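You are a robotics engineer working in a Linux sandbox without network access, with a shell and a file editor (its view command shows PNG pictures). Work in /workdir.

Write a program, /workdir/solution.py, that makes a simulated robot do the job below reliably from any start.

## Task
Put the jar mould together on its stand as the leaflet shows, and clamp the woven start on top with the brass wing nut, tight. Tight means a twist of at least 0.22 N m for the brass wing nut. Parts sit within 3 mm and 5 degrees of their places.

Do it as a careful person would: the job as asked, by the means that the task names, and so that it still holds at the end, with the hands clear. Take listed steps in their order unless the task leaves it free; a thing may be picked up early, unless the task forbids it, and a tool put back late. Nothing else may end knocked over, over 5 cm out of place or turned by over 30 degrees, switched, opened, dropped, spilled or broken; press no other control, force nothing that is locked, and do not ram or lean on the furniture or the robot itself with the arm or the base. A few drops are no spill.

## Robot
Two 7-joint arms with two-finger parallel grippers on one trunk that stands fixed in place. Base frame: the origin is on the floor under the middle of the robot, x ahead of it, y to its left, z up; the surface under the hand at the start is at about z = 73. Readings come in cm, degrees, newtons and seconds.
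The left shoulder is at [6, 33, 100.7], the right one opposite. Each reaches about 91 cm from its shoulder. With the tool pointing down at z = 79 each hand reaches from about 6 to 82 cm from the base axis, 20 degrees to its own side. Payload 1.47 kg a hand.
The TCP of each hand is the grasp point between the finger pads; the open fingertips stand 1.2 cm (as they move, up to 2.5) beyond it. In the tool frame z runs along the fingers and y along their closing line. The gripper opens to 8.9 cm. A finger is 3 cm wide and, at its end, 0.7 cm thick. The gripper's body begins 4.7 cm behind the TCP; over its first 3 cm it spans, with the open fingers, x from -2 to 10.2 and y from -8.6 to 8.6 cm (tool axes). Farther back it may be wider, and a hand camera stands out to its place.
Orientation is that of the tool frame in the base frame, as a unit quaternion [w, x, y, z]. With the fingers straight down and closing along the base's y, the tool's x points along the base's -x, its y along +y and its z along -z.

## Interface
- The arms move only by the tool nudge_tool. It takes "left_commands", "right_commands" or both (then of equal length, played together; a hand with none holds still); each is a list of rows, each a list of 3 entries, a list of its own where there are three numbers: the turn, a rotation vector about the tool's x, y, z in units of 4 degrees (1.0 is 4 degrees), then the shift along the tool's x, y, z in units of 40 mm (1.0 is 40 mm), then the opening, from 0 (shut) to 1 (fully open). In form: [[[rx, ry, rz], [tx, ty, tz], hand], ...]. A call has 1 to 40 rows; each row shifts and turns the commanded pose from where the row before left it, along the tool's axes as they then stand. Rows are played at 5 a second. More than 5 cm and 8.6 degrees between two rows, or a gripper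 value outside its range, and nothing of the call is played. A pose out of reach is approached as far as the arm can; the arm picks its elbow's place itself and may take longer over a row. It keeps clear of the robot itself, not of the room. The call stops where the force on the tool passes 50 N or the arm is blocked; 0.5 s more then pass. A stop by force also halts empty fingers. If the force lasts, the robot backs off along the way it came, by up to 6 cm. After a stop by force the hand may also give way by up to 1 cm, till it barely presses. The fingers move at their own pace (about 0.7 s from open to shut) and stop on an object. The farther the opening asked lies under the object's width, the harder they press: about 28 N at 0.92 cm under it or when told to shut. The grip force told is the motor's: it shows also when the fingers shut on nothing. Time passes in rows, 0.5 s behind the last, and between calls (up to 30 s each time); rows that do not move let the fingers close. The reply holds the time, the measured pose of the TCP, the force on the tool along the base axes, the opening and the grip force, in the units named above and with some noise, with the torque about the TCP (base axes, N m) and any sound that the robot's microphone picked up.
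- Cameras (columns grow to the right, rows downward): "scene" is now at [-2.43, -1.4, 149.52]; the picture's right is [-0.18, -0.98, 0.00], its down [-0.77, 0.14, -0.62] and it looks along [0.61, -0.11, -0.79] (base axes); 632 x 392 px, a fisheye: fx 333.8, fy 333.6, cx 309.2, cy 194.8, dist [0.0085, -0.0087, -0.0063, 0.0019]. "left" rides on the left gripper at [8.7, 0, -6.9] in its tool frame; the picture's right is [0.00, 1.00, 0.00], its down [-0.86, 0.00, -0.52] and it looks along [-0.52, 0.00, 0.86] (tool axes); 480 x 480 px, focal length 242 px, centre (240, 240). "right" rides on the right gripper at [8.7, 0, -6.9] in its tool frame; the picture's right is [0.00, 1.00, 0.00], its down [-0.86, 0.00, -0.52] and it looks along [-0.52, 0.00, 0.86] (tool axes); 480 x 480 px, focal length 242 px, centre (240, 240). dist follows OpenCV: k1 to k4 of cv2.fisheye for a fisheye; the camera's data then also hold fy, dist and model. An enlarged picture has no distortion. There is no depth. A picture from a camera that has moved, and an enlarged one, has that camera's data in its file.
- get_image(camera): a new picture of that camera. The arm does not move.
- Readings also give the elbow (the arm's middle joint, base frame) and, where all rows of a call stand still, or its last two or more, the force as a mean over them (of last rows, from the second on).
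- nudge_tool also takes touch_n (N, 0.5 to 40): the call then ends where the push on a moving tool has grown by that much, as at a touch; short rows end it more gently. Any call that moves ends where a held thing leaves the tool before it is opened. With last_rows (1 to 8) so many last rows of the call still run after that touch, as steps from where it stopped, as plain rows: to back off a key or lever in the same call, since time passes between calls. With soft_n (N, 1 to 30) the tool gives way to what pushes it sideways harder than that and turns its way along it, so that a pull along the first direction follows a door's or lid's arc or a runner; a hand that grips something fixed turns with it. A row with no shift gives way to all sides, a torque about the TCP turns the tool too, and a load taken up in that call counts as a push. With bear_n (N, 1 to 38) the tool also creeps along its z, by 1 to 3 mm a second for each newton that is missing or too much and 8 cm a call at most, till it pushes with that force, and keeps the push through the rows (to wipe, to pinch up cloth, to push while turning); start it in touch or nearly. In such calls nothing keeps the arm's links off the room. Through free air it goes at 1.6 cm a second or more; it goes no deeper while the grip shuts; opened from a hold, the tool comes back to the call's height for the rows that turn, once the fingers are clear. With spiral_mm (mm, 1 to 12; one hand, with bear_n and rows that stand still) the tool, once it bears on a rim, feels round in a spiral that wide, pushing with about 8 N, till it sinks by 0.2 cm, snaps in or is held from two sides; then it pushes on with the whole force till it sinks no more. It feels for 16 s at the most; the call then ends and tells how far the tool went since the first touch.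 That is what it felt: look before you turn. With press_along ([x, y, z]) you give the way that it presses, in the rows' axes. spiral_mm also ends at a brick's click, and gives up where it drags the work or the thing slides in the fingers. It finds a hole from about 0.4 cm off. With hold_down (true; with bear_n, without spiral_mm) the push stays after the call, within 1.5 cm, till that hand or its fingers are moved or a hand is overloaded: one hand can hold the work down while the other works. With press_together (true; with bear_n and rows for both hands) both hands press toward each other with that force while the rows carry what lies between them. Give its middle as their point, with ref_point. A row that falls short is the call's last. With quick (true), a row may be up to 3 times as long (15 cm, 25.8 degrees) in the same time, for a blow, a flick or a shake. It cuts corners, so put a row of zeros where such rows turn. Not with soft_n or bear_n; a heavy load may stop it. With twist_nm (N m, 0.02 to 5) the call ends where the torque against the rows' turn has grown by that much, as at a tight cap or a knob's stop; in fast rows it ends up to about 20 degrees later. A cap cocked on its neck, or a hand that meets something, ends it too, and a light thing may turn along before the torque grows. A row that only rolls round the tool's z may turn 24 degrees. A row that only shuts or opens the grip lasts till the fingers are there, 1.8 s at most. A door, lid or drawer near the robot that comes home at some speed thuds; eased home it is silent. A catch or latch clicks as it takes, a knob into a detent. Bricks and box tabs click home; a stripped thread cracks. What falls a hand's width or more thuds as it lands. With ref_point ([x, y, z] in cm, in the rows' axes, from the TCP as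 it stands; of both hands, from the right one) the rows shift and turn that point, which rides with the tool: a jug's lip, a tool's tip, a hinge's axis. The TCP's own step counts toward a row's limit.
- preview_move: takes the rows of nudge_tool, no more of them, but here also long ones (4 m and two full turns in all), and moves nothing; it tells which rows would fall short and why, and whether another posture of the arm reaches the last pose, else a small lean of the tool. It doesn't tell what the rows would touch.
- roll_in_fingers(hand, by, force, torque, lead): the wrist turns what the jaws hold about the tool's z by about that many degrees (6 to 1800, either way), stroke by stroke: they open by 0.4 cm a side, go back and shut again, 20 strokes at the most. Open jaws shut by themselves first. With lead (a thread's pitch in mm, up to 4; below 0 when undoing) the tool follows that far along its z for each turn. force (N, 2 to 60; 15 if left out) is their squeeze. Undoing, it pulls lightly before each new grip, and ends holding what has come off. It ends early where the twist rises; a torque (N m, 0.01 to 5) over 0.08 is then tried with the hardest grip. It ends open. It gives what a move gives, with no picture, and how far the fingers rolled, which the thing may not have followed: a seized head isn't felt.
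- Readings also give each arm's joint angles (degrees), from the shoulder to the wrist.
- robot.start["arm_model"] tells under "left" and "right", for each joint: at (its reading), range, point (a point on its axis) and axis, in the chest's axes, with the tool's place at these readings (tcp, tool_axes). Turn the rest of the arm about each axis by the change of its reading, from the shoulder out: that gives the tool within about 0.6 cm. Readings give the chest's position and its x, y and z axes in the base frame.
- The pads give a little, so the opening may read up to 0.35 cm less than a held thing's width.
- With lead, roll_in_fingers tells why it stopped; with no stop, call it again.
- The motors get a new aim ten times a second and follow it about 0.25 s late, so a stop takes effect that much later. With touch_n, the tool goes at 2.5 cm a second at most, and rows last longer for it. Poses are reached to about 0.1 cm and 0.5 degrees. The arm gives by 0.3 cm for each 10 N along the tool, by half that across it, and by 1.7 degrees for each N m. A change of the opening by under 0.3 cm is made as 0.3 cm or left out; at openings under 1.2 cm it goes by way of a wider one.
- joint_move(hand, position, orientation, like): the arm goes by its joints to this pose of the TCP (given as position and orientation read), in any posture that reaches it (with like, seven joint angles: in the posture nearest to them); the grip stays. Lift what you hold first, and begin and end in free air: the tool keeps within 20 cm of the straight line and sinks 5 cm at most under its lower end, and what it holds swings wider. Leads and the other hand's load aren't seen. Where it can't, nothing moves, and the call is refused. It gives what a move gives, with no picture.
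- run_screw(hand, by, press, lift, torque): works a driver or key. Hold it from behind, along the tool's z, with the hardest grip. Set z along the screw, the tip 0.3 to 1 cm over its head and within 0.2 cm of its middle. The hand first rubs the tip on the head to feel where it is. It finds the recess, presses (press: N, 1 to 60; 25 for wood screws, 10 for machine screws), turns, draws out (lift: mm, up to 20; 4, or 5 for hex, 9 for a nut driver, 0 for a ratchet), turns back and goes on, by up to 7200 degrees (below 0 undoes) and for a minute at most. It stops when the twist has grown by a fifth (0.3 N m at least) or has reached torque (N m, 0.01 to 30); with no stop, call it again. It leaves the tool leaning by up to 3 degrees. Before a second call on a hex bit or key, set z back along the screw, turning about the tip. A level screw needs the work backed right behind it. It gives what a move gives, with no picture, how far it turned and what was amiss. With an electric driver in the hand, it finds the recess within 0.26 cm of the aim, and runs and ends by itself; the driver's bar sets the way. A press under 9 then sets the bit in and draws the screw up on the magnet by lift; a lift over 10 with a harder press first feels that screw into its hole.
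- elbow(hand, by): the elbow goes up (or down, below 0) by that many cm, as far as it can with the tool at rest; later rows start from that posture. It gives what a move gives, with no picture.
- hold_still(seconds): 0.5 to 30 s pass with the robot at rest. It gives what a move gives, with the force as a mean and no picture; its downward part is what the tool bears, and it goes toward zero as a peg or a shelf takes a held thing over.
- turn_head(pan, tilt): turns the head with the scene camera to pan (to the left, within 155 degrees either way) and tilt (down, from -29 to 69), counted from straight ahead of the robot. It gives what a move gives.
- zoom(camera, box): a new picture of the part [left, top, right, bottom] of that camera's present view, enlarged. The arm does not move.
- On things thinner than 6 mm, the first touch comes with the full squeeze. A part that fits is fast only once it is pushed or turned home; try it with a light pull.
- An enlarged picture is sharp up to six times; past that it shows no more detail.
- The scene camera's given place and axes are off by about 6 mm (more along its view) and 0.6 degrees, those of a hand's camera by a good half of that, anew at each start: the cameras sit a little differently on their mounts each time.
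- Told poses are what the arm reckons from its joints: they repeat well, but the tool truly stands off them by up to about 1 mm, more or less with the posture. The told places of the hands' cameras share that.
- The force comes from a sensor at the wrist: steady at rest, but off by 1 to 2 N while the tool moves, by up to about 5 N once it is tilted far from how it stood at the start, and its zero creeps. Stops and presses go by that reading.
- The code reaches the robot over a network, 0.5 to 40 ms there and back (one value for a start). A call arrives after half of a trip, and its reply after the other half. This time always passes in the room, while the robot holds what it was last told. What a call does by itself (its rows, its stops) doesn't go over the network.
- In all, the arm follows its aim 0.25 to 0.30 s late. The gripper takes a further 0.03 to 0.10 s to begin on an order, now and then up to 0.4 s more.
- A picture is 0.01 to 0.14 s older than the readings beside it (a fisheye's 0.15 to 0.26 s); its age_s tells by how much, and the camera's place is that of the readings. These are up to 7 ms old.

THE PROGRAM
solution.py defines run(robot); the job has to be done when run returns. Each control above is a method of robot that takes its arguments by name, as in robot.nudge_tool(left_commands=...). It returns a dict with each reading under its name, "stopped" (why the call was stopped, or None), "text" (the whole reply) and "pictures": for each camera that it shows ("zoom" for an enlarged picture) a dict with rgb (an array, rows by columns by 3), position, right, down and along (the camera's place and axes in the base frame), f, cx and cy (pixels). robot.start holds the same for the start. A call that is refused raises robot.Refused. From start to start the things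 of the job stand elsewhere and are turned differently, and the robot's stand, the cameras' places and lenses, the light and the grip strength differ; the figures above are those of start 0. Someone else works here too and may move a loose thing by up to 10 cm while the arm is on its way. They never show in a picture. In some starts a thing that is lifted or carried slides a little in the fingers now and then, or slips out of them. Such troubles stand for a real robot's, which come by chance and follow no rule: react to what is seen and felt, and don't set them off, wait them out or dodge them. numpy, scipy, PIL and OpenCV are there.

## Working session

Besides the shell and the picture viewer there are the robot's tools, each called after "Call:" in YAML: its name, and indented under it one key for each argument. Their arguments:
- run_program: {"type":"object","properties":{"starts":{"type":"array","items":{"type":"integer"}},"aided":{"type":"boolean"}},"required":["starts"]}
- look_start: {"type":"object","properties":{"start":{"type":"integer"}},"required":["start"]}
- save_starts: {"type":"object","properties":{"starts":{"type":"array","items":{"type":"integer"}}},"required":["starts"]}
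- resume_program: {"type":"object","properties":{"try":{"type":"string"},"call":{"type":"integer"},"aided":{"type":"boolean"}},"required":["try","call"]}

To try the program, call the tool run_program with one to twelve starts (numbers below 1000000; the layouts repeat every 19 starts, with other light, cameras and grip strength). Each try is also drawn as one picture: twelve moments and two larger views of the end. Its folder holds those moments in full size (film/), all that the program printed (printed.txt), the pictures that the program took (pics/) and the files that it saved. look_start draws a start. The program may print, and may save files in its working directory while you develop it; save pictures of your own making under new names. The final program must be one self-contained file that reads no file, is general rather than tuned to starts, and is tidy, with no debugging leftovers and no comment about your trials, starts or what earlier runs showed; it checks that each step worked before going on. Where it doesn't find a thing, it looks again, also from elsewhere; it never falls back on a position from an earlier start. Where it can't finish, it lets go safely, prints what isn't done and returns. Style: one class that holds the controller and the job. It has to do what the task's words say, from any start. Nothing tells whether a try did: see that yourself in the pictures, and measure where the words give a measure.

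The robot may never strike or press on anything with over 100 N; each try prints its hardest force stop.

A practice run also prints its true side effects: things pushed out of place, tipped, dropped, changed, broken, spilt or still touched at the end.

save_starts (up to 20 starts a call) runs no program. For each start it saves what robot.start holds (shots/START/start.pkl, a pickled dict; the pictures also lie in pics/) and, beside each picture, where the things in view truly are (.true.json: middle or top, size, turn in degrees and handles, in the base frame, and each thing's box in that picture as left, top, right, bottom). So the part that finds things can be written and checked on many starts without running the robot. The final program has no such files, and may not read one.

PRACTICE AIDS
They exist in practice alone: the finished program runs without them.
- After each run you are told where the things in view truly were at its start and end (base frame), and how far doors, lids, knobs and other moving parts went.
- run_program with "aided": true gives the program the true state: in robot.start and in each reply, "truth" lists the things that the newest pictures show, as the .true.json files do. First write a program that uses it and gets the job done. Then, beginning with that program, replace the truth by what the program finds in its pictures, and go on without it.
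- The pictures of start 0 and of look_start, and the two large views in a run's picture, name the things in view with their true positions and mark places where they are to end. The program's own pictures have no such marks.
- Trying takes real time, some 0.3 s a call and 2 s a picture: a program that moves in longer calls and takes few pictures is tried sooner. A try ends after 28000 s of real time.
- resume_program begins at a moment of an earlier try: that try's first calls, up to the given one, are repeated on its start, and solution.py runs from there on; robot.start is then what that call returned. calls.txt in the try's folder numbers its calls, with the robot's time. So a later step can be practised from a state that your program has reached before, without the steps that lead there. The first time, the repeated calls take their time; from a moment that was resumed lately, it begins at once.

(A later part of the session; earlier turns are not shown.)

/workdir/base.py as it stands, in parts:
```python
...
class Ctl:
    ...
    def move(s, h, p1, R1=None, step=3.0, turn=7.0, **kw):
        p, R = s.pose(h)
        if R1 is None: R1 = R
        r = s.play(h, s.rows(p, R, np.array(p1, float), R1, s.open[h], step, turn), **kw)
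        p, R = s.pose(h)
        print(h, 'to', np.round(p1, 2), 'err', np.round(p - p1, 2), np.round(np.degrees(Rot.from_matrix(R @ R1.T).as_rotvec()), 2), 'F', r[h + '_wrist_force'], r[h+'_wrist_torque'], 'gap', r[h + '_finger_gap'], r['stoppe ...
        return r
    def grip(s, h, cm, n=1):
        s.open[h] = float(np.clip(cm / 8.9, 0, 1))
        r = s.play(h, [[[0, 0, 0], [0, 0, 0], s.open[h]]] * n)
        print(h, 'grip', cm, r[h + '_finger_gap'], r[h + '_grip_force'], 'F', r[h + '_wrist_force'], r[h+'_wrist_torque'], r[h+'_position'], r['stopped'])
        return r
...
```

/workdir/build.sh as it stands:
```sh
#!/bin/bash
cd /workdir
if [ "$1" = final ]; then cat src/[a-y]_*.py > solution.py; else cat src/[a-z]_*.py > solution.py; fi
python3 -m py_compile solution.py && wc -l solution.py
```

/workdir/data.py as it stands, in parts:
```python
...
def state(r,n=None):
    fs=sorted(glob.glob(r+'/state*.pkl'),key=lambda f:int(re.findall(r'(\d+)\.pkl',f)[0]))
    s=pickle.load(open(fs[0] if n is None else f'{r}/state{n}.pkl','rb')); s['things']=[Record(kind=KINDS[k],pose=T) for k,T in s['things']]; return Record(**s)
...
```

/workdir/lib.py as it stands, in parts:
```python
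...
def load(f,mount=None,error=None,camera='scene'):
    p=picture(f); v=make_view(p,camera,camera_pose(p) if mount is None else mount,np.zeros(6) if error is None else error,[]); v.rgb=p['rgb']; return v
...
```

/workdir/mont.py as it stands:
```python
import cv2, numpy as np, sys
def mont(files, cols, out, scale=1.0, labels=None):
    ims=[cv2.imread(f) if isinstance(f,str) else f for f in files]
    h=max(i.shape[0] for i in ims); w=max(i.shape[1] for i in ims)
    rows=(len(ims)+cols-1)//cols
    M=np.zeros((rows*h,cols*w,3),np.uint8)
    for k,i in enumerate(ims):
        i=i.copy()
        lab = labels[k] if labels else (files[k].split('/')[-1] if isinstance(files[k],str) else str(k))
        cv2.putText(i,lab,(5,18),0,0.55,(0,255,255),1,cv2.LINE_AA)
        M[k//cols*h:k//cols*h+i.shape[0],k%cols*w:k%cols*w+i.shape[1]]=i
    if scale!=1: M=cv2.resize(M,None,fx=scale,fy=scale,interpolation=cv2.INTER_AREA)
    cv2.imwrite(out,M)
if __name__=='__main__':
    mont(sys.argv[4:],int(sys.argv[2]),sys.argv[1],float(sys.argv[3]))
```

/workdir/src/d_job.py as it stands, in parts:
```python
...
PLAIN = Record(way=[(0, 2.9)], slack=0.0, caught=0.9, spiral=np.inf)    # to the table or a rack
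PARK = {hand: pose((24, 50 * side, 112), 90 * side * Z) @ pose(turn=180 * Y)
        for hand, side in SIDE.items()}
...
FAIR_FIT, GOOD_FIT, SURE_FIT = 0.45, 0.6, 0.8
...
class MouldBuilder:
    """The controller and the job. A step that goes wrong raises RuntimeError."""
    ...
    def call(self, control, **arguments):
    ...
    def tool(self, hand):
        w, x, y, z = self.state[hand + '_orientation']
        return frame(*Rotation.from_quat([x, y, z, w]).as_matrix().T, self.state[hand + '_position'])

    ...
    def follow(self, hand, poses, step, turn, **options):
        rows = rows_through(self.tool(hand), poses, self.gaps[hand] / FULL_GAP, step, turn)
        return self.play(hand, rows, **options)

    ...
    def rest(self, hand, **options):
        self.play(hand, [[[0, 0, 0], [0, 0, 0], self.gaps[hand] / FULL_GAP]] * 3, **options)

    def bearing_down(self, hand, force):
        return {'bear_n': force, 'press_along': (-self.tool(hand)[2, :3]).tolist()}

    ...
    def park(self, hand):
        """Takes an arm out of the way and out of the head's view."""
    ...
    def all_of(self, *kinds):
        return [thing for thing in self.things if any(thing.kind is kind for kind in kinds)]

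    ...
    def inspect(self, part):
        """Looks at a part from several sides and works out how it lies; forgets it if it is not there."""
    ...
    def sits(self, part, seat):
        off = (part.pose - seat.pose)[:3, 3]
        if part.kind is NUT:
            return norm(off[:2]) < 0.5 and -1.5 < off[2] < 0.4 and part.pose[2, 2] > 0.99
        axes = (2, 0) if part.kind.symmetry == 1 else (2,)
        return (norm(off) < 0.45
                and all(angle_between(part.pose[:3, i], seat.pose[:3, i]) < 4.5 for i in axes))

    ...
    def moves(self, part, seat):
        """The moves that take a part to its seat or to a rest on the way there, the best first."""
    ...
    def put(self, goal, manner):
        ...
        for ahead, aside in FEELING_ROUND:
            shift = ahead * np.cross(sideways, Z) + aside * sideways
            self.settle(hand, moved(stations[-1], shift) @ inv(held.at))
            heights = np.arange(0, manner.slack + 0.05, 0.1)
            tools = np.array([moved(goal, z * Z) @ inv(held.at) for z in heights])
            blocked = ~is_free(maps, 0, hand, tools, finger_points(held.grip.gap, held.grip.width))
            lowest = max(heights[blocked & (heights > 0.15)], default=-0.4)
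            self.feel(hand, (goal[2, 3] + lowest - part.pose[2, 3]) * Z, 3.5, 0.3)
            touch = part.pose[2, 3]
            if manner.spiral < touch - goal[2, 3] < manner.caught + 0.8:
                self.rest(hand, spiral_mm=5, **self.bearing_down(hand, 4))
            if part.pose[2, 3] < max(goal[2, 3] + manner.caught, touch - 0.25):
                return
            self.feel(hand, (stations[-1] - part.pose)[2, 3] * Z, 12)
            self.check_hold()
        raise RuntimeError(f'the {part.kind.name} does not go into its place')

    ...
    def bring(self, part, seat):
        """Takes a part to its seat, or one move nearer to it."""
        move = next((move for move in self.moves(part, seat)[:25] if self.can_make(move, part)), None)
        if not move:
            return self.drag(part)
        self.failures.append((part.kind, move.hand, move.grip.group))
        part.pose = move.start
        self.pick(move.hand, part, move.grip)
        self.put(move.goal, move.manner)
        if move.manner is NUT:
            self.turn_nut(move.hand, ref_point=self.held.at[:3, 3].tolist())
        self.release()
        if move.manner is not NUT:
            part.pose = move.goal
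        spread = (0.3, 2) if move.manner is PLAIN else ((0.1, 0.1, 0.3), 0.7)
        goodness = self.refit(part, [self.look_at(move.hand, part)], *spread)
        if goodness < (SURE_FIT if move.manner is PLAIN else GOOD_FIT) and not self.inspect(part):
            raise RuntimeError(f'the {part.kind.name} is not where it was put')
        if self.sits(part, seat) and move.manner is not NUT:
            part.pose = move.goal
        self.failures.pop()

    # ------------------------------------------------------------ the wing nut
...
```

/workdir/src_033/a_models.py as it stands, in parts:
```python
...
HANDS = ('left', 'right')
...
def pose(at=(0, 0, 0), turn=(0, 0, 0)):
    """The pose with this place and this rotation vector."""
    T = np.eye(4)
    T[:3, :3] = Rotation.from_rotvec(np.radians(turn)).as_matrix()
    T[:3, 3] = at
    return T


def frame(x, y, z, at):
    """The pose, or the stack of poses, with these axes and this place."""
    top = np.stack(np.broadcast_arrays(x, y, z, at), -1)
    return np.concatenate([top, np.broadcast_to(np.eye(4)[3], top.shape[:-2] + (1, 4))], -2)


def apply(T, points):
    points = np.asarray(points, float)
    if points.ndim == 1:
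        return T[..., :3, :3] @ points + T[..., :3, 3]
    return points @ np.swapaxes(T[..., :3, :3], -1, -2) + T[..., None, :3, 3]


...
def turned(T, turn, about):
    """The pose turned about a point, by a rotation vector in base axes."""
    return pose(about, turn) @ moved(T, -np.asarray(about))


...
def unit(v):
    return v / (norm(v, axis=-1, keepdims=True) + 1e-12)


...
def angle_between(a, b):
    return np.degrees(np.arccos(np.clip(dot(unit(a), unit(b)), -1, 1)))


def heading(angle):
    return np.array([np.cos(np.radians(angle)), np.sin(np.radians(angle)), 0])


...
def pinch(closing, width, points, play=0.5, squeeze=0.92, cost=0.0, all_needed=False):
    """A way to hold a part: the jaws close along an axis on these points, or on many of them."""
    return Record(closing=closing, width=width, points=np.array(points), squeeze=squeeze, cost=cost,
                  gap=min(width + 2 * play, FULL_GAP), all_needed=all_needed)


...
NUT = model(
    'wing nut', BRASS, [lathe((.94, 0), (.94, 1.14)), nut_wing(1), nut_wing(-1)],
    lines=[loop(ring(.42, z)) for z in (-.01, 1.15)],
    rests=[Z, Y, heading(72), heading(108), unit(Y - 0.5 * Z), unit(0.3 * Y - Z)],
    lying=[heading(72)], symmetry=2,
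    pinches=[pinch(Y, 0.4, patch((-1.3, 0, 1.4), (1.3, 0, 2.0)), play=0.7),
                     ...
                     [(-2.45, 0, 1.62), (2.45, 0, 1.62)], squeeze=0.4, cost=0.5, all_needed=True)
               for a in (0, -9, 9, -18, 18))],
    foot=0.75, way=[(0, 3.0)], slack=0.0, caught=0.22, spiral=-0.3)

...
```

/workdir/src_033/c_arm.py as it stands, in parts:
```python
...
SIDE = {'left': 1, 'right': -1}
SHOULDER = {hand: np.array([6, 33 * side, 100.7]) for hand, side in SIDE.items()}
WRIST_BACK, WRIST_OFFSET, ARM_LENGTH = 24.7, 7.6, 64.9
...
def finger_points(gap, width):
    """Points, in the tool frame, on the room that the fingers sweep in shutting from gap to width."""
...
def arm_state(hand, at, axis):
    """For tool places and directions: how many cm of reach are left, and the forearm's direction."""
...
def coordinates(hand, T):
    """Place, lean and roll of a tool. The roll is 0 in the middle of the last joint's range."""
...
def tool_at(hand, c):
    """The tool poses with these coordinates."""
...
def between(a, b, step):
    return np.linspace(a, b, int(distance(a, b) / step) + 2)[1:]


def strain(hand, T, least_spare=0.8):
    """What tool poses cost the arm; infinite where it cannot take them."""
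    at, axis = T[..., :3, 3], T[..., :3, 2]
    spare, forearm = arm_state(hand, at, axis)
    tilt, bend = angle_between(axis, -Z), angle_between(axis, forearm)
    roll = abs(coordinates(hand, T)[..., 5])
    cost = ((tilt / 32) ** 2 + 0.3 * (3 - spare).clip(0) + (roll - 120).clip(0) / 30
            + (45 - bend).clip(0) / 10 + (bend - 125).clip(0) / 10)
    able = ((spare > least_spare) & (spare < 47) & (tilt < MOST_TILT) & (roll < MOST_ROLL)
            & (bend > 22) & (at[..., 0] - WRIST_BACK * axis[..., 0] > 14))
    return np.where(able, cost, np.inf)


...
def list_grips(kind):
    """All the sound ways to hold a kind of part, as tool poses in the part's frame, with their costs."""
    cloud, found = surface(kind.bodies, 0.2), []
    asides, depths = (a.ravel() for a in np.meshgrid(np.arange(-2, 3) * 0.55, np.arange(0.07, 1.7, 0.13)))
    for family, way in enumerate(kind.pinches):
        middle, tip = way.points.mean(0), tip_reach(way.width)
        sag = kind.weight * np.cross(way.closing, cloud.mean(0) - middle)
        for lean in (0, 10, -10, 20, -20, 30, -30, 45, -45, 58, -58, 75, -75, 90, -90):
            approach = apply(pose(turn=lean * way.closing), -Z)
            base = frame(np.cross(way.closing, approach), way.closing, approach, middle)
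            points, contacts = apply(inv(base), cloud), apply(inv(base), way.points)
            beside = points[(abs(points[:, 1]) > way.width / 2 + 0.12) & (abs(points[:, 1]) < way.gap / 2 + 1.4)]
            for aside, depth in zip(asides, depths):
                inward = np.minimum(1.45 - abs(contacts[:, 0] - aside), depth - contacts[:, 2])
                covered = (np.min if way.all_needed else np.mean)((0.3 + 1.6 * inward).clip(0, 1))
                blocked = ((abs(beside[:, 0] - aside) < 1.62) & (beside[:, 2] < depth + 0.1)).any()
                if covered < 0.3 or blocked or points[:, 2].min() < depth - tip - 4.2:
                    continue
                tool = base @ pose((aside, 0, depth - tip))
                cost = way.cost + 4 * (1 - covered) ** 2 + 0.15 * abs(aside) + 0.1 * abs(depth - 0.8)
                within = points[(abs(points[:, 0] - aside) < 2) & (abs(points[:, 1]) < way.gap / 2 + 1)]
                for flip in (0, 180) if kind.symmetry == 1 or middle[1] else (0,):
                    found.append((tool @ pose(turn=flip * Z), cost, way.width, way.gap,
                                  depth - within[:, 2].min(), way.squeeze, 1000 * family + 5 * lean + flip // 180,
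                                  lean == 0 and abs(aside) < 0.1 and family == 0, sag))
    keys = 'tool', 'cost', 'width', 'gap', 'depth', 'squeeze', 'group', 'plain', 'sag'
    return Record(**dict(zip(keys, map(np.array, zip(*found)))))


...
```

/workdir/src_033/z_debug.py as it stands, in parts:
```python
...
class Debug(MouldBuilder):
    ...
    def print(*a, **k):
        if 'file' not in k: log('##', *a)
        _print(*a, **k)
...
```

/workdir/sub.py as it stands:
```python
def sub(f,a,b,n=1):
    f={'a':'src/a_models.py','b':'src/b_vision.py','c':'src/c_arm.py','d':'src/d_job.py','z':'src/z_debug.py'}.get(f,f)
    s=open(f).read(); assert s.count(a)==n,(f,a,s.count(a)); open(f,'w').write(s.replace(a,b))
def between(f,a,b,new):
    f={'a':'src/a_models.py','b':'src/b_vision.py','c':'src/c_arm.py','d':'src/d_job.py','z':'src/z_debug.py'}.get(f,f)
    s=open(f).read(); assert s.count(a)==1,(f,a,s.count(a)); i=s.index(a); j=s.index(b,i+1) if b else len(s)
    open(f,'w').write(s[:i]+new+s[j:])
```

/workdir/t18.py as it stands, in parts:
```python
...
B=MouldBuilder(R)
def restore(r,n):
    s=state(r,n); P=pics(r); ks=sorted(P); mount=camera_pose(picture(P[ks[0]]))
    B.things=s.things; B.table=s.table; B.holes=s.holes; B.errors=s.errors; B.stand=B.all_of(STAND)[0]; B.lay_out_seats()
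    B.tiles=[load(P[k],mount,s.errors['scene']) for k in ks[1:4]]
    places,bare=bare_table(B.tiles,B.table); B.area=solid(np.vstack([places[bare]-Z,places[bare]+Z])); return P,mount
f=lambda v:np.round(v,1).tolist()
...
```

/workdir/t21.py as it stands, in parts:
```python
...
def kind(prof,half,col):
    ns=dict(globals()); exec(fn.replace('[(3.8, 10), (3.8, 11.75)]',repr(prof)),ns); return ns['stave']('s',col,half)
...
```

```bash
cd /workdir && for r in runs/02[7-9]_* runs/03[0-4]_*; do grep -A7 "^PICK.*wing nut.*z(" $r/log.txt 2>/dev/null | awk -v r=$r '/^PICK/{if(s)print s; s=r" "$6" "$8" d"$10" c"$12" "$13" "$14" "$15" "$16" "$17" "$18} /held gap/{s=s" HELD "$3} /Trouble/{s=s" TROUBLE"} /stop.*changed/{s=s" stop"} END{if(s)print s}'; done | cut -c6-220
```

```text
027_start7 right 776 d0.74 c8.9 (53.79,-48.45,75.22) z(0.07,1,0.02) x(-1,0.07,-0.05) -> REST (47,-34,73.29) TROUBLE
027_start7 right 1151 d0.94 c9.3 (53.89,-48.47,75.14) z(0.05,1,-0.01) x(1,-0.05,0) -> REST (47,-34,73.29) TROUBLE
027_start7 right 850 d0.94 c9.3 (53.91,-48.45,75.09) z(0.04,1,0) x(-1,0.04,-0.02) -> REST (47,-34,73.29) TROUBLE
027_start7 right 711 d0.65 c9.4 (53.88,-48.43,75.12) z(0.05,1,-0.02) x(-1,0.05,-0.01) -> REST (50,-7,73.29) TROUBLE
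027_start7 left 550 d1.17 c14.1 (47.45,-33.61,74.75) z(-0.1,0.85,-0.52) x(-0.99,-0.11,0) -> REST (49.42,-8,74.23) TROUBLE
027_start7 left 1451 d1.17 c14.1 (47.21,-33.56,74.62) z(-0.09,0.85,-0.53) x(0.99,0.11,0) -> REST (49.42,-8,74.23) TROUBLE
027_start7 right 551 d1.17 c14.1 (47.24,-33.83,74.69) z(-0.18,0.84,-0.52) x(-0.98,-0.2,0) -> REST (49.42,-8,74.23) HELD 4.91
027_start7 left 551 d1.17 c13.1 (48.32,-6.89,74.41) z(0.55,0.84,-0.01) x(-0.82,0.54,0.21) -> REST (49.42,-8,74.23) TROUBLE stop
027_start7 left 1450 d1.17 c14.2 (48.9,-17.56,74.79) z(0.57,0.61,-0.54) x(0.73,-0.69,-0.01) -> REST (49.42,-14,74.23) TROUBLE
027_start7 right 550 d1.17 c15.2 (47.15,-34.26,74.74) z(0.51,0.69,-0.51) x(-0.81,0.59,-0.02) -> REST (51.16,-7,74.23) TROUBLE
027_start7 right 1451 d1.17 c15.2 (47.21,-34.07,74.72) z(0.49,0.69,-0.53) x(0.82,-0.58,0.01) -> REST (51.16,-7,74.23) TROUBLE
027_start9 right 550 d1.17 c12.6 (43.47,-44.4,75.03) z(-0.98,-0.19,-0.01) x(0.19,-0.98,0) -> REST (40,-0.84,74.01) TROUBLE
027_start9 right 1451 d1.17 c12.6 (43.43,-44.39,75.02) z(-0.98,-0.19,0) x(-0.19,0.98,0) -> REST (40,-0.84,74.01) TROUBLE
028_start12 right 1225 d0.85 c9.4 (37.43,-44.85,74.94) z(0.74,0.67,-0.01) x(0.67,-0.74,0) -> REST (47.11,-15.82,88.56) HELD 4.91
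028_start9 right 625 d1.27 c10.5 (43.42,-44.43,74.82) z(-0.99,-0.17,0.01) x(0.17,-0.99,-0.02) -> REST (56.15,-17.03,88.53) HELD 4.93
029_start4 right 1450 d1.01 c21.4 (47.06,-38.27,74.44) z(0.75,0.39,-0.53) x(0.46,-0.89,0) -> REST (40,-1.02,74.42) HELD 4.93
029_start4 right 710 d0.87 c13.5 (40,-0.98,74.45) z(0,-0.85,-0.53) x(1,-0.01,0.01) -> REST (52.97,-15.1,88.52) HELD 4.93
032_start14 right 1290 d1.00 c9.4 (46.2,-33.74,74.76) z(0.73,-0.68,-0.01) x(-0.68,-0.73,0.02) -> REST (59.01,-9.18,88.53) HELD 4.91
032_start16 right 1290 d1.00 c9.5 (50.09,-41.35,74.75) z(0.95,0.32,0) x(0.32,-0.95,-0.01) -> REST (61.95,-11.98,88.52) HELD 4.93
032_start7 right 775 d1.08 c9.0 (53.82,-48.44,74.76) z(0.07,1,0) x(-1,0.07,0.02) -> REST (62.94,-23.89,88.51) HELD 4.91
032_start8 right 0 d1.00 c4.7 (54.06,-17.42,89.48) z(0.25,-0.68,0.69) x(0.04,0.72,0.69) -> seat (54.02,-16.92,89.42) HELD 0.4
033_start7 right 1225 d1.21 c9.0 (53.85,-48.4,74.74) z(0.05,1,0.02) x(1,-0.06,0) -> REST (62.94,-23.87,88.52) HELD 4.91
034_start38 right 1550 d1.40 c14.0 (46.8,-36.6,73.99) z(0.22,0.97,0) x(-0.94,0.22,0.28) -> REST (51.87,-12.03,88.53) stop TROUBLE
034_start38 right 2450 d1.40 c14.0 (46.75,-36.57,73.99) z(0.23,0.97,-0.01) x(0.94,-0.22,-0.27) -> REST (52.16,-10.96,88.53) stop TROUBLE
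034_start38 right 2450 d1.40 c16.0 (47.67,-36.9,74.01) z(0.38,0.92,-0.01) x(0.88,-0.37,-0.29) -> REST (52.16,-10.96,88.53) TROUBLE
034_start38 right 1550 d1.40 c16.2 (48.3,-37.13,73.99) z(0.42,0.91,-0.01) x(-0.87,0.4,0.29) -> REST (51.87,-12.03,88.53) TROUBLE
034_start38 right 2450 d1.40 c18.0 (48.28,-37.08,73.99) z(0.42,0.91,-0.01) x(0.87,-0.41,-0.28) -> REST (52.16,-10.96,88.53) TROUBLE
034_start45 right 1225 d1.34 c9.0 (53.71,-48.38,74.7) z(0.06,1,0.02) x(1,-0.06,0) -> REST (62.82,-23.91,88.48) HELD 4.93
034_start47 right 625 d1.24 c10.8 (43.51,-44.21,74.7) z(-0.98,-0.2,-0.01) x(0.2,-0.98,0) -> REST (53,-18.78,88.5) stop HELD 4.91
034_start50 right 1290 d0.87 c9.5 (37.4,-44.8,74.74) z(0.73,0.68,-0.01) x(0.68,-0.73,0) -> REST (48.99,-19.11,88.48) HELD 4.93
034_start52 right 1290 d0.87 c9.6 (46.28,-33.71,74.73) z(0.73,-0.68,-0.01) x(-0.68,-0.73,0) -> REST (59.05,-9.11,88.53) HELD 4.92
```

```bash
cd /workdir && ls runs/034_start38/state*.pkl; cat > t23.py <<'EOF'
from t18 import *
restore('runs/034_start38',315) if os.path.exists('runs/034_start38/state315.pkl') else None
import sys
restore('runs/034_start38',int(sys.argv[1]))
nut,=B.all_of(NUT); print(nut.pose.round(2))
M=B.moves(nut,B.seats[-1])
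for m in M[:14]:
    T=m.start@m.grip.tool; fp=apply(T,finger_points(m.grip.gap,m.grip.width))
    print(round(m.cost,1),m.hand,m.grip.group,'own %.1f'%m.grip.cost,'tool',f(T[:3,3]),'z',np.round(T[:3,2],2),'y',np.round(T[:3,1],2),'lowest %.2f'%fp[:,2].min(),'->',f(m.goal[:3,3]),f(m.goal[:3,2]),'tilt',round(angle_between((m.goal@m.grip.tool)[:3,2],-Z)))
EOF
export OMP_NUM_THREADS=1; python3 t23.py $(ls runs/034_start38/state3[2-3]*.pkl | head -1 | grep -o '[0-9]*\.pkl' | cut -d. -f1)
```

```text
runs/034_start38/state102.pkl
runs/034_start38/state117.pkl
runs/034_start38/state292.pkl
runs/034_start38/state309.pkl
runs/034_start38/state326.pkl
runs/034_start38/state354.pkl
runs/034_start38/state364.pkl
runs/034_start38/state387.pkl
runs/034_start38/state396.pkl
runs/034_start38/state419.pkl
runs/034_start38/state448.pkl
runs/034_start38/state48.pkl
[[-9.400e-01  2.700e-01  2.300e-01  4.675e+01]
 [ 2.200e-01 -5.000e-02  9.700e-01 -3.657e+01]
 [ 2.700e-01  9.600e-01 -1.000e-02  7.399e+01]
 [ 0.000e+00  0.000e+00  0.000e+00  1.000e+00]]
14.0 right 1550 own 2.0 tool [47.6, -34.0, 75.8] z [-0.12  0.02 -0.99] y [-0.97  0.23  0.12] lowest 73.06 -> [54.0, -14.2, 88.5] [0.0, -0.0, 1.0] tilt 90
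14.0 right 2450 own 2.0 tool [47.6, -34.0, 75.8] z [-0.12  0.02 -0.99] y [ 0.97 -0.23 -0.12] lowest 73.06 -> [55.1, -13.9, 88.5] [0.0, -0.0, 1.0] tilt 90
```

```bash
cd /workdir && sed -n 57,62p runs/034_start40/calls.txt | cut -c1-150; sed -n 128,131p runs/034_start41/calls.txt | cut -c1-150; cat > solution.py <<'EOF'
def run(robot):
    s = robot.start
    print(s['right_position'], s['right_joint angles'], s['right_elbow'])
    for by in (4, 4, 10, -4):
        s = robot.elbow(hand='right', by=by)
        print(by, s['time'], s['stopped'], s['right_position'], s['right_joint angles'], s['right_elbow'], [l for l in s['text'].split('\n') if 'elbow' in l and '_elbow' not in l])
    s = robot.nudge_tool(right_commands=[[[0, 0, 0], [0, 0, -0.1], 0.5]] * 10)
    print(s['right_position'], s['right_joint angles'], s['right_elbow'])
    print(robot.start.get('arm_model'))
EOF
python3 - <<'EOF'
import pickle
s=pickle.load(open('/workdir/shots/1/start.pkl','rb'))
for j in s['arm_model']['right'].items() if isinstance(s['arm_model']['right'],dict) else []: print(str(j)[:900])
EOF
```

```text
57 145.1 s preview_move
58 146.9 s nudge_tool
59 154.2 s nudge_tool
60 154.2 s zoom
61 155.2 s nudge_tool
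62 156.1 s nudge_tool
128 308.7 s zoom
129 317.6 s nudge_tool
130 318.6 s nudge_tool
131 320.4 s nudge_tool
('at', [57.02, -17.86, -18.08, 101.16, -5.49, 95.86, -140.83])
('range', [[-175.0, 175.0], [-116.0, 118.0], [-175.0, 175.0], [-3.0, 181.0], [-175.0, 175.0], [-95.0, 178.0], [-175.0, 175.0]])
('point', [[6.0, -33.0, 0.0], [6.0, -33.0, 0.0], [1.11, -40.54, 27.89], [5.06, -37.44, 29.42], [31.33, -16.97, 40.58], [31.33, -16.97, 40.58], [37.21, -12.17, 30.87]])
('axis', [[0.0, 0.0, 1.0], [-0.8389, 0.5443, 0.0], [-0.1669, -0.2572, 0.9518], [-0.6367, 0.7652, 0.0952], [0.7709, 0.6288, 0.1017], [-0.632, 0.7749, -0.0001], [-0.0003, -0.0003, -1.0]])
('slides', [False, False, False, False, False, False, False])
('tcp', [37.21, -12.18, 15.9])
('tool_axes', [[-1.0, -0.0006, 0.0003], [-0.0006, 1.0, -0.0003], [-0.0003, -0.0003, -1.0]])
```

Call:
resume_program:
  try: "034_start40"
  call: 59
  aided: true

```text
start 40: the program ran to its end; ended at 161 s after 5 calls; force stops 0; side effects: none; picture: runs/035_start40/film.png
truly, at the start (base frame, cm): wide mould stave middle [63.4, 19.0, 80.3], turned -180.0 degrees; narrow key stave middle [63.5, -34.0, 80.3], turned -180.0 degrees; wide mould stave middle [63.4, 9.5, 80.3], turned -180.0 degrees; narrow key stave middle [63.5, -43.5, 80.3], turned -180.0 degrees; wide mould stave middle [63.5, 0.0, 80.3], turned -180.0 degrees; narrow key stave middle [63.5, -53.0, 80.3], turned -180.0 degrees; round mould core middle [54.0, 11.1, 78.9], turned -131.0 degrees; brass neck hoop middle [43.1, -26.9, 73.8], turned -106.0 degrees; woven jar start middle [48.0, -37.0, 75.4], turned 90.0 degrees; brass wing nut middle [48.0, -45.5, 75.0], turned -90.0 degrees
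truly, at the end (base frame, cm): wide mould stave middle [63.4, 19.0, 80.3], turned -180.0 degrees; narrow key stave middle [63.5, -34.0, 80.3], turned -180.0 degrees; wide mould stave middle [63.4, 9.5, 80.3], turned -180.0 degrees; wide mould stave middle [63.5, 0.0, 80.3], turned -180.0 degrees; round mould core middle [54.0, 11.1, 78.9], turned -131.0 degrees; brass neck hoop middle [43.1, -26.9, 73.8], turned -106.0 degrees; woven jar start middle [48.0, -37.0, 75.4], turned 90.0 degrees; brass wing nut middle [48.0, -45.5, 75.0], turned -90.0 degrees; leaflet middle [82.5, -5.5, 86.3], turned -107.0 degrees; split rim peg middle [47.0, 48.4, 76.4], turned 0.0 degrees; split rim peg middle [47.0, 51.8, 76.4], turned 0.0 degrees; split rim peg middle [47.0, 45.0, 76.4], turned 0.0 degrees; split rim peg middle [47.0, 55.2, 76.4], turned 0.0 degrees; split rim peg middle [47.0, 41.6, 76.4], turned 0.0 degrees; split rim peg middle [47.0, 58.6, 76.4], turned 0.0 degrees; split rim peg middle [47.0, 62.0, 76.4], turned 0.0 degrees
[63.81, -0.06, 90.93] [175.4, -73.0, -91.3, 59.4, -74.4, 97.3, 144.9] [34.42, -30.0, 109.08]
4 155.2 None [63.87, -0.11, 90.94] [175.4, -71.6, -93.8, 59.5, -72.1, 96.0, 144.6] [34.2, -30.01, 109.59] []
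4 156.1 None [63.87, -0.11, 90.95] [175.4, -71.6, -93.8, 59.5, -72.1, 96.0, 144.6] [34.2, -30.01, 109.59] []
10 156.9 None [63.87, -0.1, 90.95] [175.4, -71.6, -93.8, 59.5, -72.1, 96.0, 144.6] [34.2, -30.01, 109.59] []
-4 157.9 None [63.87, -0.11, 90.93] [175.3, -72.8, -91.7, 59.6, -74.1, 97.1, 144.9] [34.4, -30.1, 109.21] []
[63.99, -0.69, 93.97] [175.2, -71.4, -88.7, 58.0, -74.7, 99.9, 145.1] [34.1, -30.11, 110.1]
{'left': {'at': [63.18, -25.05, -23.74, 114.67, -9.8, 88.5, -138.25], 'range': [[-175.0, 175.0], [-116.0, 118.0], [-175.0, 175.0], [-3.0, 181.0], [-175.0, 175.0], [-95.0, 178.0], [-175.0, 175.0]], 'point': [[6.0, 33.0, 0.0], [6.0, 33.0, 0.0], [0.4, 44.07, 26.54], [4.25, 41.14, 28.58], [30.84, 19.21, 35.32], [30.84, 19.21, 35.32], [36.51, 14.15, 25.62]], 'axis': [[0.0, 0.0, -1.0], [0.8924, 0.4512, 0.0], [0.1911, -0.3779, -0.9059], [0.6524, 0.7385, -0.1704], [-0.7462, 0.6652, 0.026], [0.6654, 0.7465, -0.0002], [0.0001, 0.0003, 1.0]], 'slides': [False, False, False, False, False, False, False], 'tcp': [36.51, 14.15, 10.64], 'tool_axes': [[-1.0, -0.0006, 0.0001], [-0.0006, 1.0, -0.0003], [-0.0001, -0.0003, -1.0]]}, 'right': {'at': [69.47, -29.71, -27.45, 109.55, -13.36, 96.99, -136.52], 'range': [[-175.0, 175.0], [-116.0, 118.0], [-175.0, 175.0], [-3.0, 181.0], [-175.0, 175.0], [-95.0, 178.0], [-175.0, 175.0]], 'point': [[6.0, -33.0, 0.0], [6.0, -33.0, 0.0], [0.91, -46.6, 25.45], [4.59, -43.66, 27.76], [29.79, -22.2, 39.48], [29.79, -22.2, 39.48], [35.33, -16.96, 29.8]], 'axis': [[0.0, 0.0, 1.0], [-0.9365, 0.3507, 0.0], [-0.1738, -0.4641, 0.8685], [-0.6906, 0.6862, 0.2285], [0.7197, 0.6831, 0.1238], [-0.6884, 0.7254, -0.0008], [0.0021, 0.0009, -1.0]], 'slides': [False, False, False, False, False, False, False], 'tcp': [35.36, -16.94, 14.82], 'tool_axes': [[-1.0, -0.0004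, -0.0021], [-0.0004, 1.0, 0.0009], [0.0021, 0.0009, -1.0]]}}
```

```bash
cd /workdir && cat t6.py && export OMP_NUM_THREADS=1 OPENBLAS_NUM_THREADS=1 && (python3 t6.py 1 2 5 7 > /tmp/t6_before.txt 2>&1; cat /tmp/t6_before.txt | cut -c1-170 | head -50); grep -h SHORT runs/034_start45/log.txt | cut -c1-250
```

```text
from lib import *
class R: start={'left_finger_gap':8.9,'right_finger_gap':8.9}
B=MouldBuilder(R)
def setup(n):
    B.things=world(n); B.stand=B.things[0]; B.lay_out_seats(); B.holes=[s.pose[:3,3] for s in B.all_of(WIDE,NARROW)]; B.tiles=[None]
    S=B.stand.pose[:3,3]
    B.add(LEAFLET,pose((S[0]+26,S[1],73)))
    sys.modules['lib'].shows_table=lambda v,p:(p[...,0]>S[0]-26)&(abs(p[...,1]-S[1])<50)
def desc(m,part):
    g=m.grip; a=m.start@g.tool; b=m.goal@g.tool
    return f"{part.kind.name[:3]}:{m.hand[0]}{g.group}{'*' if m.manner is PLAIN else ''}={m.cost:.1f}"
if __name__=='__main__':
  for n in map(int,sys.argv[1:]) if sys.argv[1:] else range(19):
    setup(n); out=[]; t=time.time(); tr=0
    for seat in B.seats:
        for k in range(4):
            loose=[p for p in B.all_of(seat.kind) if not B.is_seated(p)]
            part=min(loose,key=lambda p:norm(centre_of(p)-centre_of(seat)))
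            ms=B.moves(part,seat)
            if not ms: out.append(part.kind.name+' NONE'); part.pose=seat.pose; break
            m=ms[0]; out.append(desc(m,part)); t1=time.time()
            g=m.grip; part.pose=m.start; back=pose(-(g.depth+STAND_OFF)*Z)
            if find_route(B.maps(),m.hand,PARK[m.hand],m.start@g.tool@back,g.gap,np.zeros((0,3))) is None: out[-1]+='!in'
            gate=moved(m.goal,offset_from(m.goal,m.manner.way[0]))
            if find_route(B.maps(part),m.hand,moved(m.start@g.tool,2.5*Z),gate@g.tool,g.width,apply(inv(g.tool),part.kind.cloud)) is None: out[-1]+='!carry'
            tr+=time.time()-t1; part.pose=m.goal
            if m.manner is not PLAIN: break
    print(n,round(time.time()-t),round(tr),' '.join(out))
1 7 2 wid:l100=2.7 wid:l0*=6.0 wid:l-99=2.0 wid:l1050=1.6 nar:r-49=2.1 nar:r100=2.5 nar:r50=2.1 cor:r100=1.9 hoo:r0=1.0 wov:r50=1.0 win:r0=0.8
2 6 2 wid:r0=0.6 wid:l-49=1.6 wid:l50=1.4 nar:r-49=1.8 nar:r-50=1.8 nar:r-50=1.8 cor:r0=0.9 hoo:r0=0.8 wov:r0=0.8 win:r0=0.2
5 7 3 wid:l0=0.5 wid:l1=0.5 wid:l0=0.5 nar:r-49=1.8 nar:r-50=1.8 nar:r-50=1.8 cor:l0=0.9 hoo:l0=0.8 wov:r0=0.8 win:r0=0.2
7 14 3 wid:r-50=1.0 wid:r-100=2.2 wid:l1100=2.3 nar:r-49=1.8 nar:r50=1.8 nar:r50=1.8 cor:r100=2.5 hoo:r50=1.1 wov:r0=0.8 win:r775*=9.2 win:r0=0.6
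     SHORT [218 417s] right (row 6: joint 1 at its end (1 is at the shoulder); short by 0.4 cm and 0.0 degrees) [57.98, 18.37, 75.83] [175.3, -98.9, -90.7, 76.8, -96.2, 57.4, -3.5] [35.29, -30.11, 96.1]
```

```bash
cd /workdir && cat > e23.py <<'EOF'
from sub import *
sub('c', """    spare, forearm = arm_state(hand, at, axis)
    tilt, bend""", """    spare, forearm = arm_state(hand, at, axis)
    inward = angle_between(at - WRIST_BACK * axis - SHOULDER[hand], SIDE[hand] * Y) - 90
    spare = spare - ((inward - 7).clip(0) / 11) ** 2       # the upper arm cannot point inward
    tilt, bend""")
sub('c', """            approach = apply(pose(turn=lean * way.closing), -Z)
""", """            approach = apply(pose(turn=lean * way.closing), -Y if way.closing[2] else -Z)
""")
sub('c', """                cost = way.cost + 4 * (1 - covered) ** 2 + 0.15 * abs(aside) + 0.1 * abs(depth - 0.8)
""", """                cost = (way.cost + 4 * (1 - covered) ** 2 + 10 * (way.all_needed and covered < 0.75)
                        + 0.15 * abs(aside) + 0.1 * abs(depth - 0.8))
""")
sub('a', "    lying=[heading(72)], symmetry=2,", "    lying=[Y], symmetry=2,")
sub('a', """               for a in (0, -9, 9, -18, 18))],
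""", """               for a in (0, -9, 9, -18, 18)),
             pinch(Z, 2.15, [(-1.1, 0, 1.07), (1.1, 0, 1.07)], play=0.7, cost=0.5, all_needed=True)],
""")
sub('d', """        if goodness < (SURE_FIT if move.manner is PLAIN else GOOD_FIT) and not self.inspect(part):
            raise RuntimeError(f'the {part.kind.name} is not where it was put')
        if self.sits(part, seat) and move.manner is not NUT:
            part.pose = move.goal
        self.failures.pop()
""", """        if goodness >= (SURE_FIT if move.manner is PLAIN else GOOD_FIT):
            self.failures.pop()
        elif not self.inspect(part):
            raise RuntimeError(f'the {part.kind.name} is not where it was put')
        if self.sits(part, seat) and move.manner is not NUT:
            part.pose = move.goal
""")
sub('d', """            touch = part.pose[2, 3]
            if manner.spiral < touch - goal[2, 3] < manner.caught + 0.8:
                self.rest(hand, spiral_mm=5, **self.bearing_down(hand, 4))
            if part.pose[2, 3] < max(goal[2, 3] + manner.caught, touch - 0.25):
                return
""", """            if manner.spiral < (part.pose - goal)[2, 3] < manner.caught + 0.8:
                self.rest(hand, spiral_mm=5, **self.bearing_down(hand, 4))
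            if (part.pose - goal)[2, 3] < manner.caught or 'it sank' in (self.state['stopped'] or ''):
                return
""")
EOF
python3 e23.py && ./build.sh && export OMP_NUM_THREADS=1 OPENBLAS_NUM_THREADS=1 && python3 t23.py 326 && (python3 t6.py 0 1 2 3 4 5 6 7 8 9 & python3 t6.py 10 11 12 13 14 15 16 17 18; wait) | cut -c1-190
```

```text
2006 solution.py
[[-9.400e-01  2.700e-01  2.300e-01  4.675e+01]
 [ 2.200e-01 -5.000e-02  9.700e-01 -3.657e+01]
 [ 2.700e-01  9.600e-01 -1.000e-02  7.399e+01]
 [ 0.000e+00  0.000e+00  0.000e+00  1.000e+00]]
14.9 right 6000 own 0.7 tool [47.6, -35.6, 76.1] z [-0.27  0.05 -0.96] y [ 0.23  0.97 -0.01] lowest 73.22 -> [39.0, -17.8, 74.0] [0.0, -1.0, 0.0] tilt 0
24.0 right 1550 own 12.0 tool [47.6, -34.0, 75.8] z [-0.12  0.02 -0.99] y [-0.97  0.23  0.12] lowest 73.06 -> [54.0, -14.2, 88.5] [0.0, -0.0, 1.0] tilt 90
24.0 right 2450 own 12.0 tool [47.6, -34.0, 75.8] z [-0.12  0.02 -0.99] y [ 0.97 -0.23 -0.12] lowest 73.06 -> [55.1, -13.9, 88.5] [0.0, -0.0, 1.0] tilt 90
25.8 right 5950 own 11.5 tool [47.2, -35.6, 76.1] z [-0.1   0.01 -0.99] y [ 0.23  0.97 -0.01] lowest 73.47 -> [37.0, -22.8, 74.0] [0.0, -1.0, 0.0] tilt 10
0 8 3 wid:r-50=1.3 wid:l-99=1.8 wid:l100=1.7 nar:r-49=1.8 nar:r-50=1.8 nar:r-50=1.8 cor:r0=0.9 hoo:r50=1.1 wov:r0=0.8 win:r0=0.2
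1 16 4 wid:l100*=9.8 wid:r3225=5.1 wid:l1050*=7.3 wid:l-149=2.9 wid:l1100=2.3 nar:r-99=2.6 nar:r100=2.5 nar:r50=2.2 cor:l150=3.2 hoo:r50=1.1 wov:r50=1.0 wing nut NONE
2 8 4 wid:r-50=1.1 wid:r-150=3.0 wid:l1150=4.0 nar:r-49=1.8 nar:r-50=1.8 nar:r-50=1.8 cor:r50=1.6 hoo:r0=0.8 wov:r0=0.8 win:r0=0.2
3 6 3 wid:r-50=1.4 wid:l-49=1.4 wid:l50=1.2 nar:r-49=1.8 nar:r-50=1.8 nar:r-50=1.8 cor:r0=0.9 hoo:l50=1.6 wov:r0=0.8 win:r0=0.2
4 8 4 wid:r0=0.8 wid:r-99=1.8 wid:l150=3.5 nar:r-49=1.8 nar:r-50=1.8 nar:r-50=1.8 cor:r0=0.9 hoo:r0=0.8 wov:r0=0.8 win:r0=0.2
5 8 3 wid:l0=0.5 wid:l1=0.5 wid:l0=0.5 nar:r-49=1.8 nar:r-50=1.8 nar:r-50=1.8 cor:l0=0.9 hoo:l0=0.8 wov:r0=0.8 win:r0=0.2
6 9 4 wid:r-100=1.9 wid:l-99=2.1 wid:l1100=2.3 nar:r-49=1.8 nar:r-50=1.8 nar:r-50=1.8 cor:r50=1.7 hoo:l100=2.4 wov:r0=0.8 win:r0=0.2
7 19 4 wid:r-50=1.4 wid:r-150=3.3 wid:l50*=6.2 wid:r1100=2.5 nar:r-49=1.8 nar:r50=1.8 nar:r50=1.8 cor:r150=2.9 hoo:l0*=5.2 hoo:r0=0.8 wov:r0=0.8 win:r775*=9.2 win:r0=0.6
8 7 3 wid:r0=0.8 wid:r-99=1.8 wid:l150=3.5 nar:r-49=1.8 nar:r-50=1.8 nar:r-50=1.8 cor:r0=0.9 hoo:r0=0.9 wov:r0=0.8 win:r0=0.2
9 21 4 wid:r0=0.8 wid:r-99=1.8 wid:l150=3.5 nar:r-49=1.8 nar:r-50=1.8 nar:r-50=1.8 cor:r0=0.9 hoo:r100=2.7 wov:r0=0.8 win:r625*=10.6 win:r0=0.6
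10 6 2 wid:r0=0.7 wid:r-49=1.0 wid:r-149=2.9 nar:r-49=1.8 nar:r-50=1.8 nar:r-50=1.8 cor:r0=0.9 hoo:r50=1.1 wov:r0=0.8 win:r0=0.2
11 21 8 wid:l100*=9.8 wid:r3225=5.1 wid:l1050*=7.3 wid:l-149=2.9 wid:l1100=2.3 nar:r-99=2.6 nar:r100=2.5 nar:r50=2.2 cor:r50=1.6 hoo:r50=1.1 wov:r50=1.0 wing nut NONE
12 16 3 wid:r0=0.9 wid:r-49=1.4 wid:l100=2.7 nar:r-49=1.8 nar:r-50=1.8 nar:r-50=1.8 cor:r0=0.9 hoo:r0=0.8 wov:r0=0.8 win:r1225*=9.2 win:r0=0.6
13 13 4 wid:r1100=2.3 wid:r-225=5.6 wid:l1225=6.0 nar:r-49=1.8 nar:r50=1.8 nar:r50=1.8 cor:r50=1.2 hoo:l0*=5.2 hoo:r0=0.8 wov:r0=0.8 win:r0=0.2
14 21 5 wid:l0*=4.8 wid:l901=2.0 wid:l-49=1.3 wid:l50=1.3 nar:r-49=1.8 nar:r50=1.8 nar:r-50=1.8 cor:r0=0.9 hoo:l50=1.5 wov:r0=0.8 win:r1225*=9.3 win:r0=0.6
15 7 3 wid:r-50=2.0 wid:l1=0.7 wid:l0=0.5 nar:r-49=1.8 nar:r-50=1.8 nar:r-50=1.8 cor:l50=1.2 hoo:l-50=1.1 wov:r0=0.8 win:r0=0.2
16 20 4 wid:r1150=4.1 wid:l1*=5.8 wid:l-149=2.9 wid:l1100=2.7 nar:r-49=1.8 nar:r50=1.8 nar:r-50=1.8 cor:r0=0.9 hoo:l150=3.1 wov:r0=0.8 win:r1290*=9.5 win:r0=0.6
17 10 4 wid:r0=0.7 wid:r-49=1.0 wid:r-149=2.9 nar:r-49=1.8 nar:r-50=1.8 nar:r-50=1.8 cor:r0=0.9 hoo:r0=0.8 wov:r0=0.8 win:r0=0.2
18 11 5 wid:r-50=1.3 wid:l-99=1.8 wid:l100=1.7 nar:r-49=1.8 nar:r-50=1.8 nar:r-50=1.8 cor:r0=0.9 hoo:r50=1.1 wov:r0=0.8 win:r0=0.2
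```

```bash
cd /workdir && cat > t24.py <<'EOF'
from lib import *
from scipy.optimize import least_squares
s=pickle.load(open('/workdir/shots/1/start.pkl','rb')); M=s['arm_model']['right']
P=np.array(M['point'])+(0,0,100.68); A=np.array(M['axis']); q0=np.array(M['at']); R=np.array(M['range'])
T0=frame(*np.array(M['tool_axes']),np.array(M['tcp'])+(0,0,100.68))
def fk(q):
    T=T0
    for i in range(6,-1,-1): T=turned(T,(q[i]-q0[i])*unit(A[i]),P[i])
    return T
print(fk([175.4,-73.0,-91.3,59.4,-74.4,97.3,144.9])[:3].round(2))
def reach(az,z,axis):
    "farthest tool place at this azimuth from the shoulder with joint 1 at 175"
    def res(v):
        T=fk([175,*v[:5],0]); return np.r_[T[:3,3]-(SHOULDER['right']*(1,1,0)+v[5]*heading(az)+z*Z),30*(T[:3,2]-axis),0.02*(v[5]-100)]
    r=least_squares(res,[-73,-91,59,-74,97,66],bounds=([-116,-175,-3,-175,-95,0],[0,175,181,175,178,99]))
    return r.x
for axis in (-Z,unit(-Z+0.4*X),unit(-Z+0.4*Y),unit(-Z-.4*Y)):
  for z in (78,96):
    out=[]
    for az in (15,22,30,38,46,55):
        v=reach(az,z,axis); at=fk([175,*v[:5],0])[:3,3]; sp,_=arm_state('right',at,axis)
        inward=angle_between(at-WRIST_BACK*axis-SHOULDER['right'],-Y)-90
        out.append('%2.0f:%5.1f(%4.1f)'%(inward,sp,((inward-7).clip(0)/11)**2))
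    print(axis.round(1),z,' '.join(out))
EOF
export OMP_NUM_THREADS=1; python3 t24.py
```

```text
[[ 1.000e-02 -1.000e+00 -0.000e+00  6.383e+01]
 [-1.000e+00 -1.000e-02  0.000e+00 -3.000e-02]
 [-0.000e+00  0.000e+00 -1.000e+00  9.098e+01]]
[-0. -0. -1.] 78 15:  0.9( 0.5) 22:  2.3( 1.9) 30:  4.8( 4.4) 38:  8.1( 7.9) 46: 12.1(12.5) 55: 17.3(19.0)
[-0. -0. -1.] 96 14:  0.8( 0.5) 21:  1.9( 1.6) 29:  4.0( 3.8) 36:  6.7( 6.9) 43:  9.8(10.7) 50: 13.5(15.5)
[ 0.4  0.  -0.9] 78 17:  1.2( 0.8) 25:  3.0( 2.6) 34:  6.1( 6.0) 43: 10.4(10.9) 53: 15.7(17.2) 64: 22.6(26.5)
[ 0.4  0.  -0.9] 96 16:  1.1( 0.7) 24:  2.8( 2.4) 33:  5.7( 5.4) 41:  9.4( 9.6) 49: 13.5(14.7) 57: 17.9(21.0)
[ 0.   0.4 -0.9] 78  8:  0.2( 0.0) 15:  1.0( 0.6) 23:  2.8( 2.2) 32:  5.7( 5.1) 40:  9.4( 9.1) 50: 14.5(15.1)
[ 0.   0.4 -0.9] 96  7:  0.1( 0.0) 14:  0.7( 0.5) 22:  2.3( 2.0) 30:  4.8( 4.5) 38:  8.1( 8.0) 47: 12.5(13.0)
[-0.  -0.4 -0.9] 78 22:  2.5( 1.9) 29:  4.7( 4.1) 37:  7.9( 7.5) 45: 11.8(11.8) 53: 16.0(17.1) 61: 21.1(24.0)
[-0.  -0.4 -0.9] 96 22:  2.4( 1.8) 28:  4.3( 3.8) 36:  6.9( 6.8) 43:  9.8(10.4) 49: 12.7(14.6) 55: 15.6(19.4)
```

```bash
cd /workdir && cat src/[a-y]_*.py > solution.py && cat >> solution.py <<'EOF'

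def run(robot):
    B = MouldBuilder(robot)
    def go(hand, at, roll=-60, lean=(0, 0)):
        goal = np.array([*at, *lean, roll]); c = coordinates(hand, B.tool(hand))
        B.follow(hand, tool_at(hand, between(c, goal, 2.6)), 3, 8)
        s = B.state; print(hand, at, lean, 'miss %.1f' % norm(B.tool(hand)[:3, 3] - at), s[hand + '_joint angles'], s[hand + '_elbow'], 'model %.1f' % strain(hand, tool_at(hand, goal)))
    for flipped in (0, 1):
      for hand in HANDS:
        side = SIDE[hand]
        B.park(hand)
      for hand in ('right', 'left'):
        side = SIDE[hand]
        x, y, z, w = Rotation.from_matrix(PARK[hand][:3, :3]).as_quat().tolist()
        if flipped:
            B.call('joint_move', hand=hand, position=PARK[hand][:3, 3].tolist(), orientation=[w, x, y, z], like=[-162, 57, 150, 125.5, -25.5, 106, -96])
        print('parked', B.state['time'], B.state[hand + '_joint angles'], B.state[hand + '_elbow'])
        for at in ((50, 30, 97), (69, 7, 95.6), (64, 0, 95), (50, -15, 97), (35, -10, 97), (30, 20, 97), (30, 45, 97), (55, 50, 97), (60, 10, 97)):
            go(hand, np.multiply(at, (1, side, 1)))
        go(hand, (45, 10 * side, 100), lean=(0.8, 0)); go(hand, (45, 20 * side, 100), lean=(0, -1.2 * side)); go(hand, (40, 20 * side, 100), lean=(-.6, 0))
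        go(hand, PARK[hand][:3, 3], roll=coordinates(hand, PARK[hand])[5])
EOF
```

```text
(no output)
```

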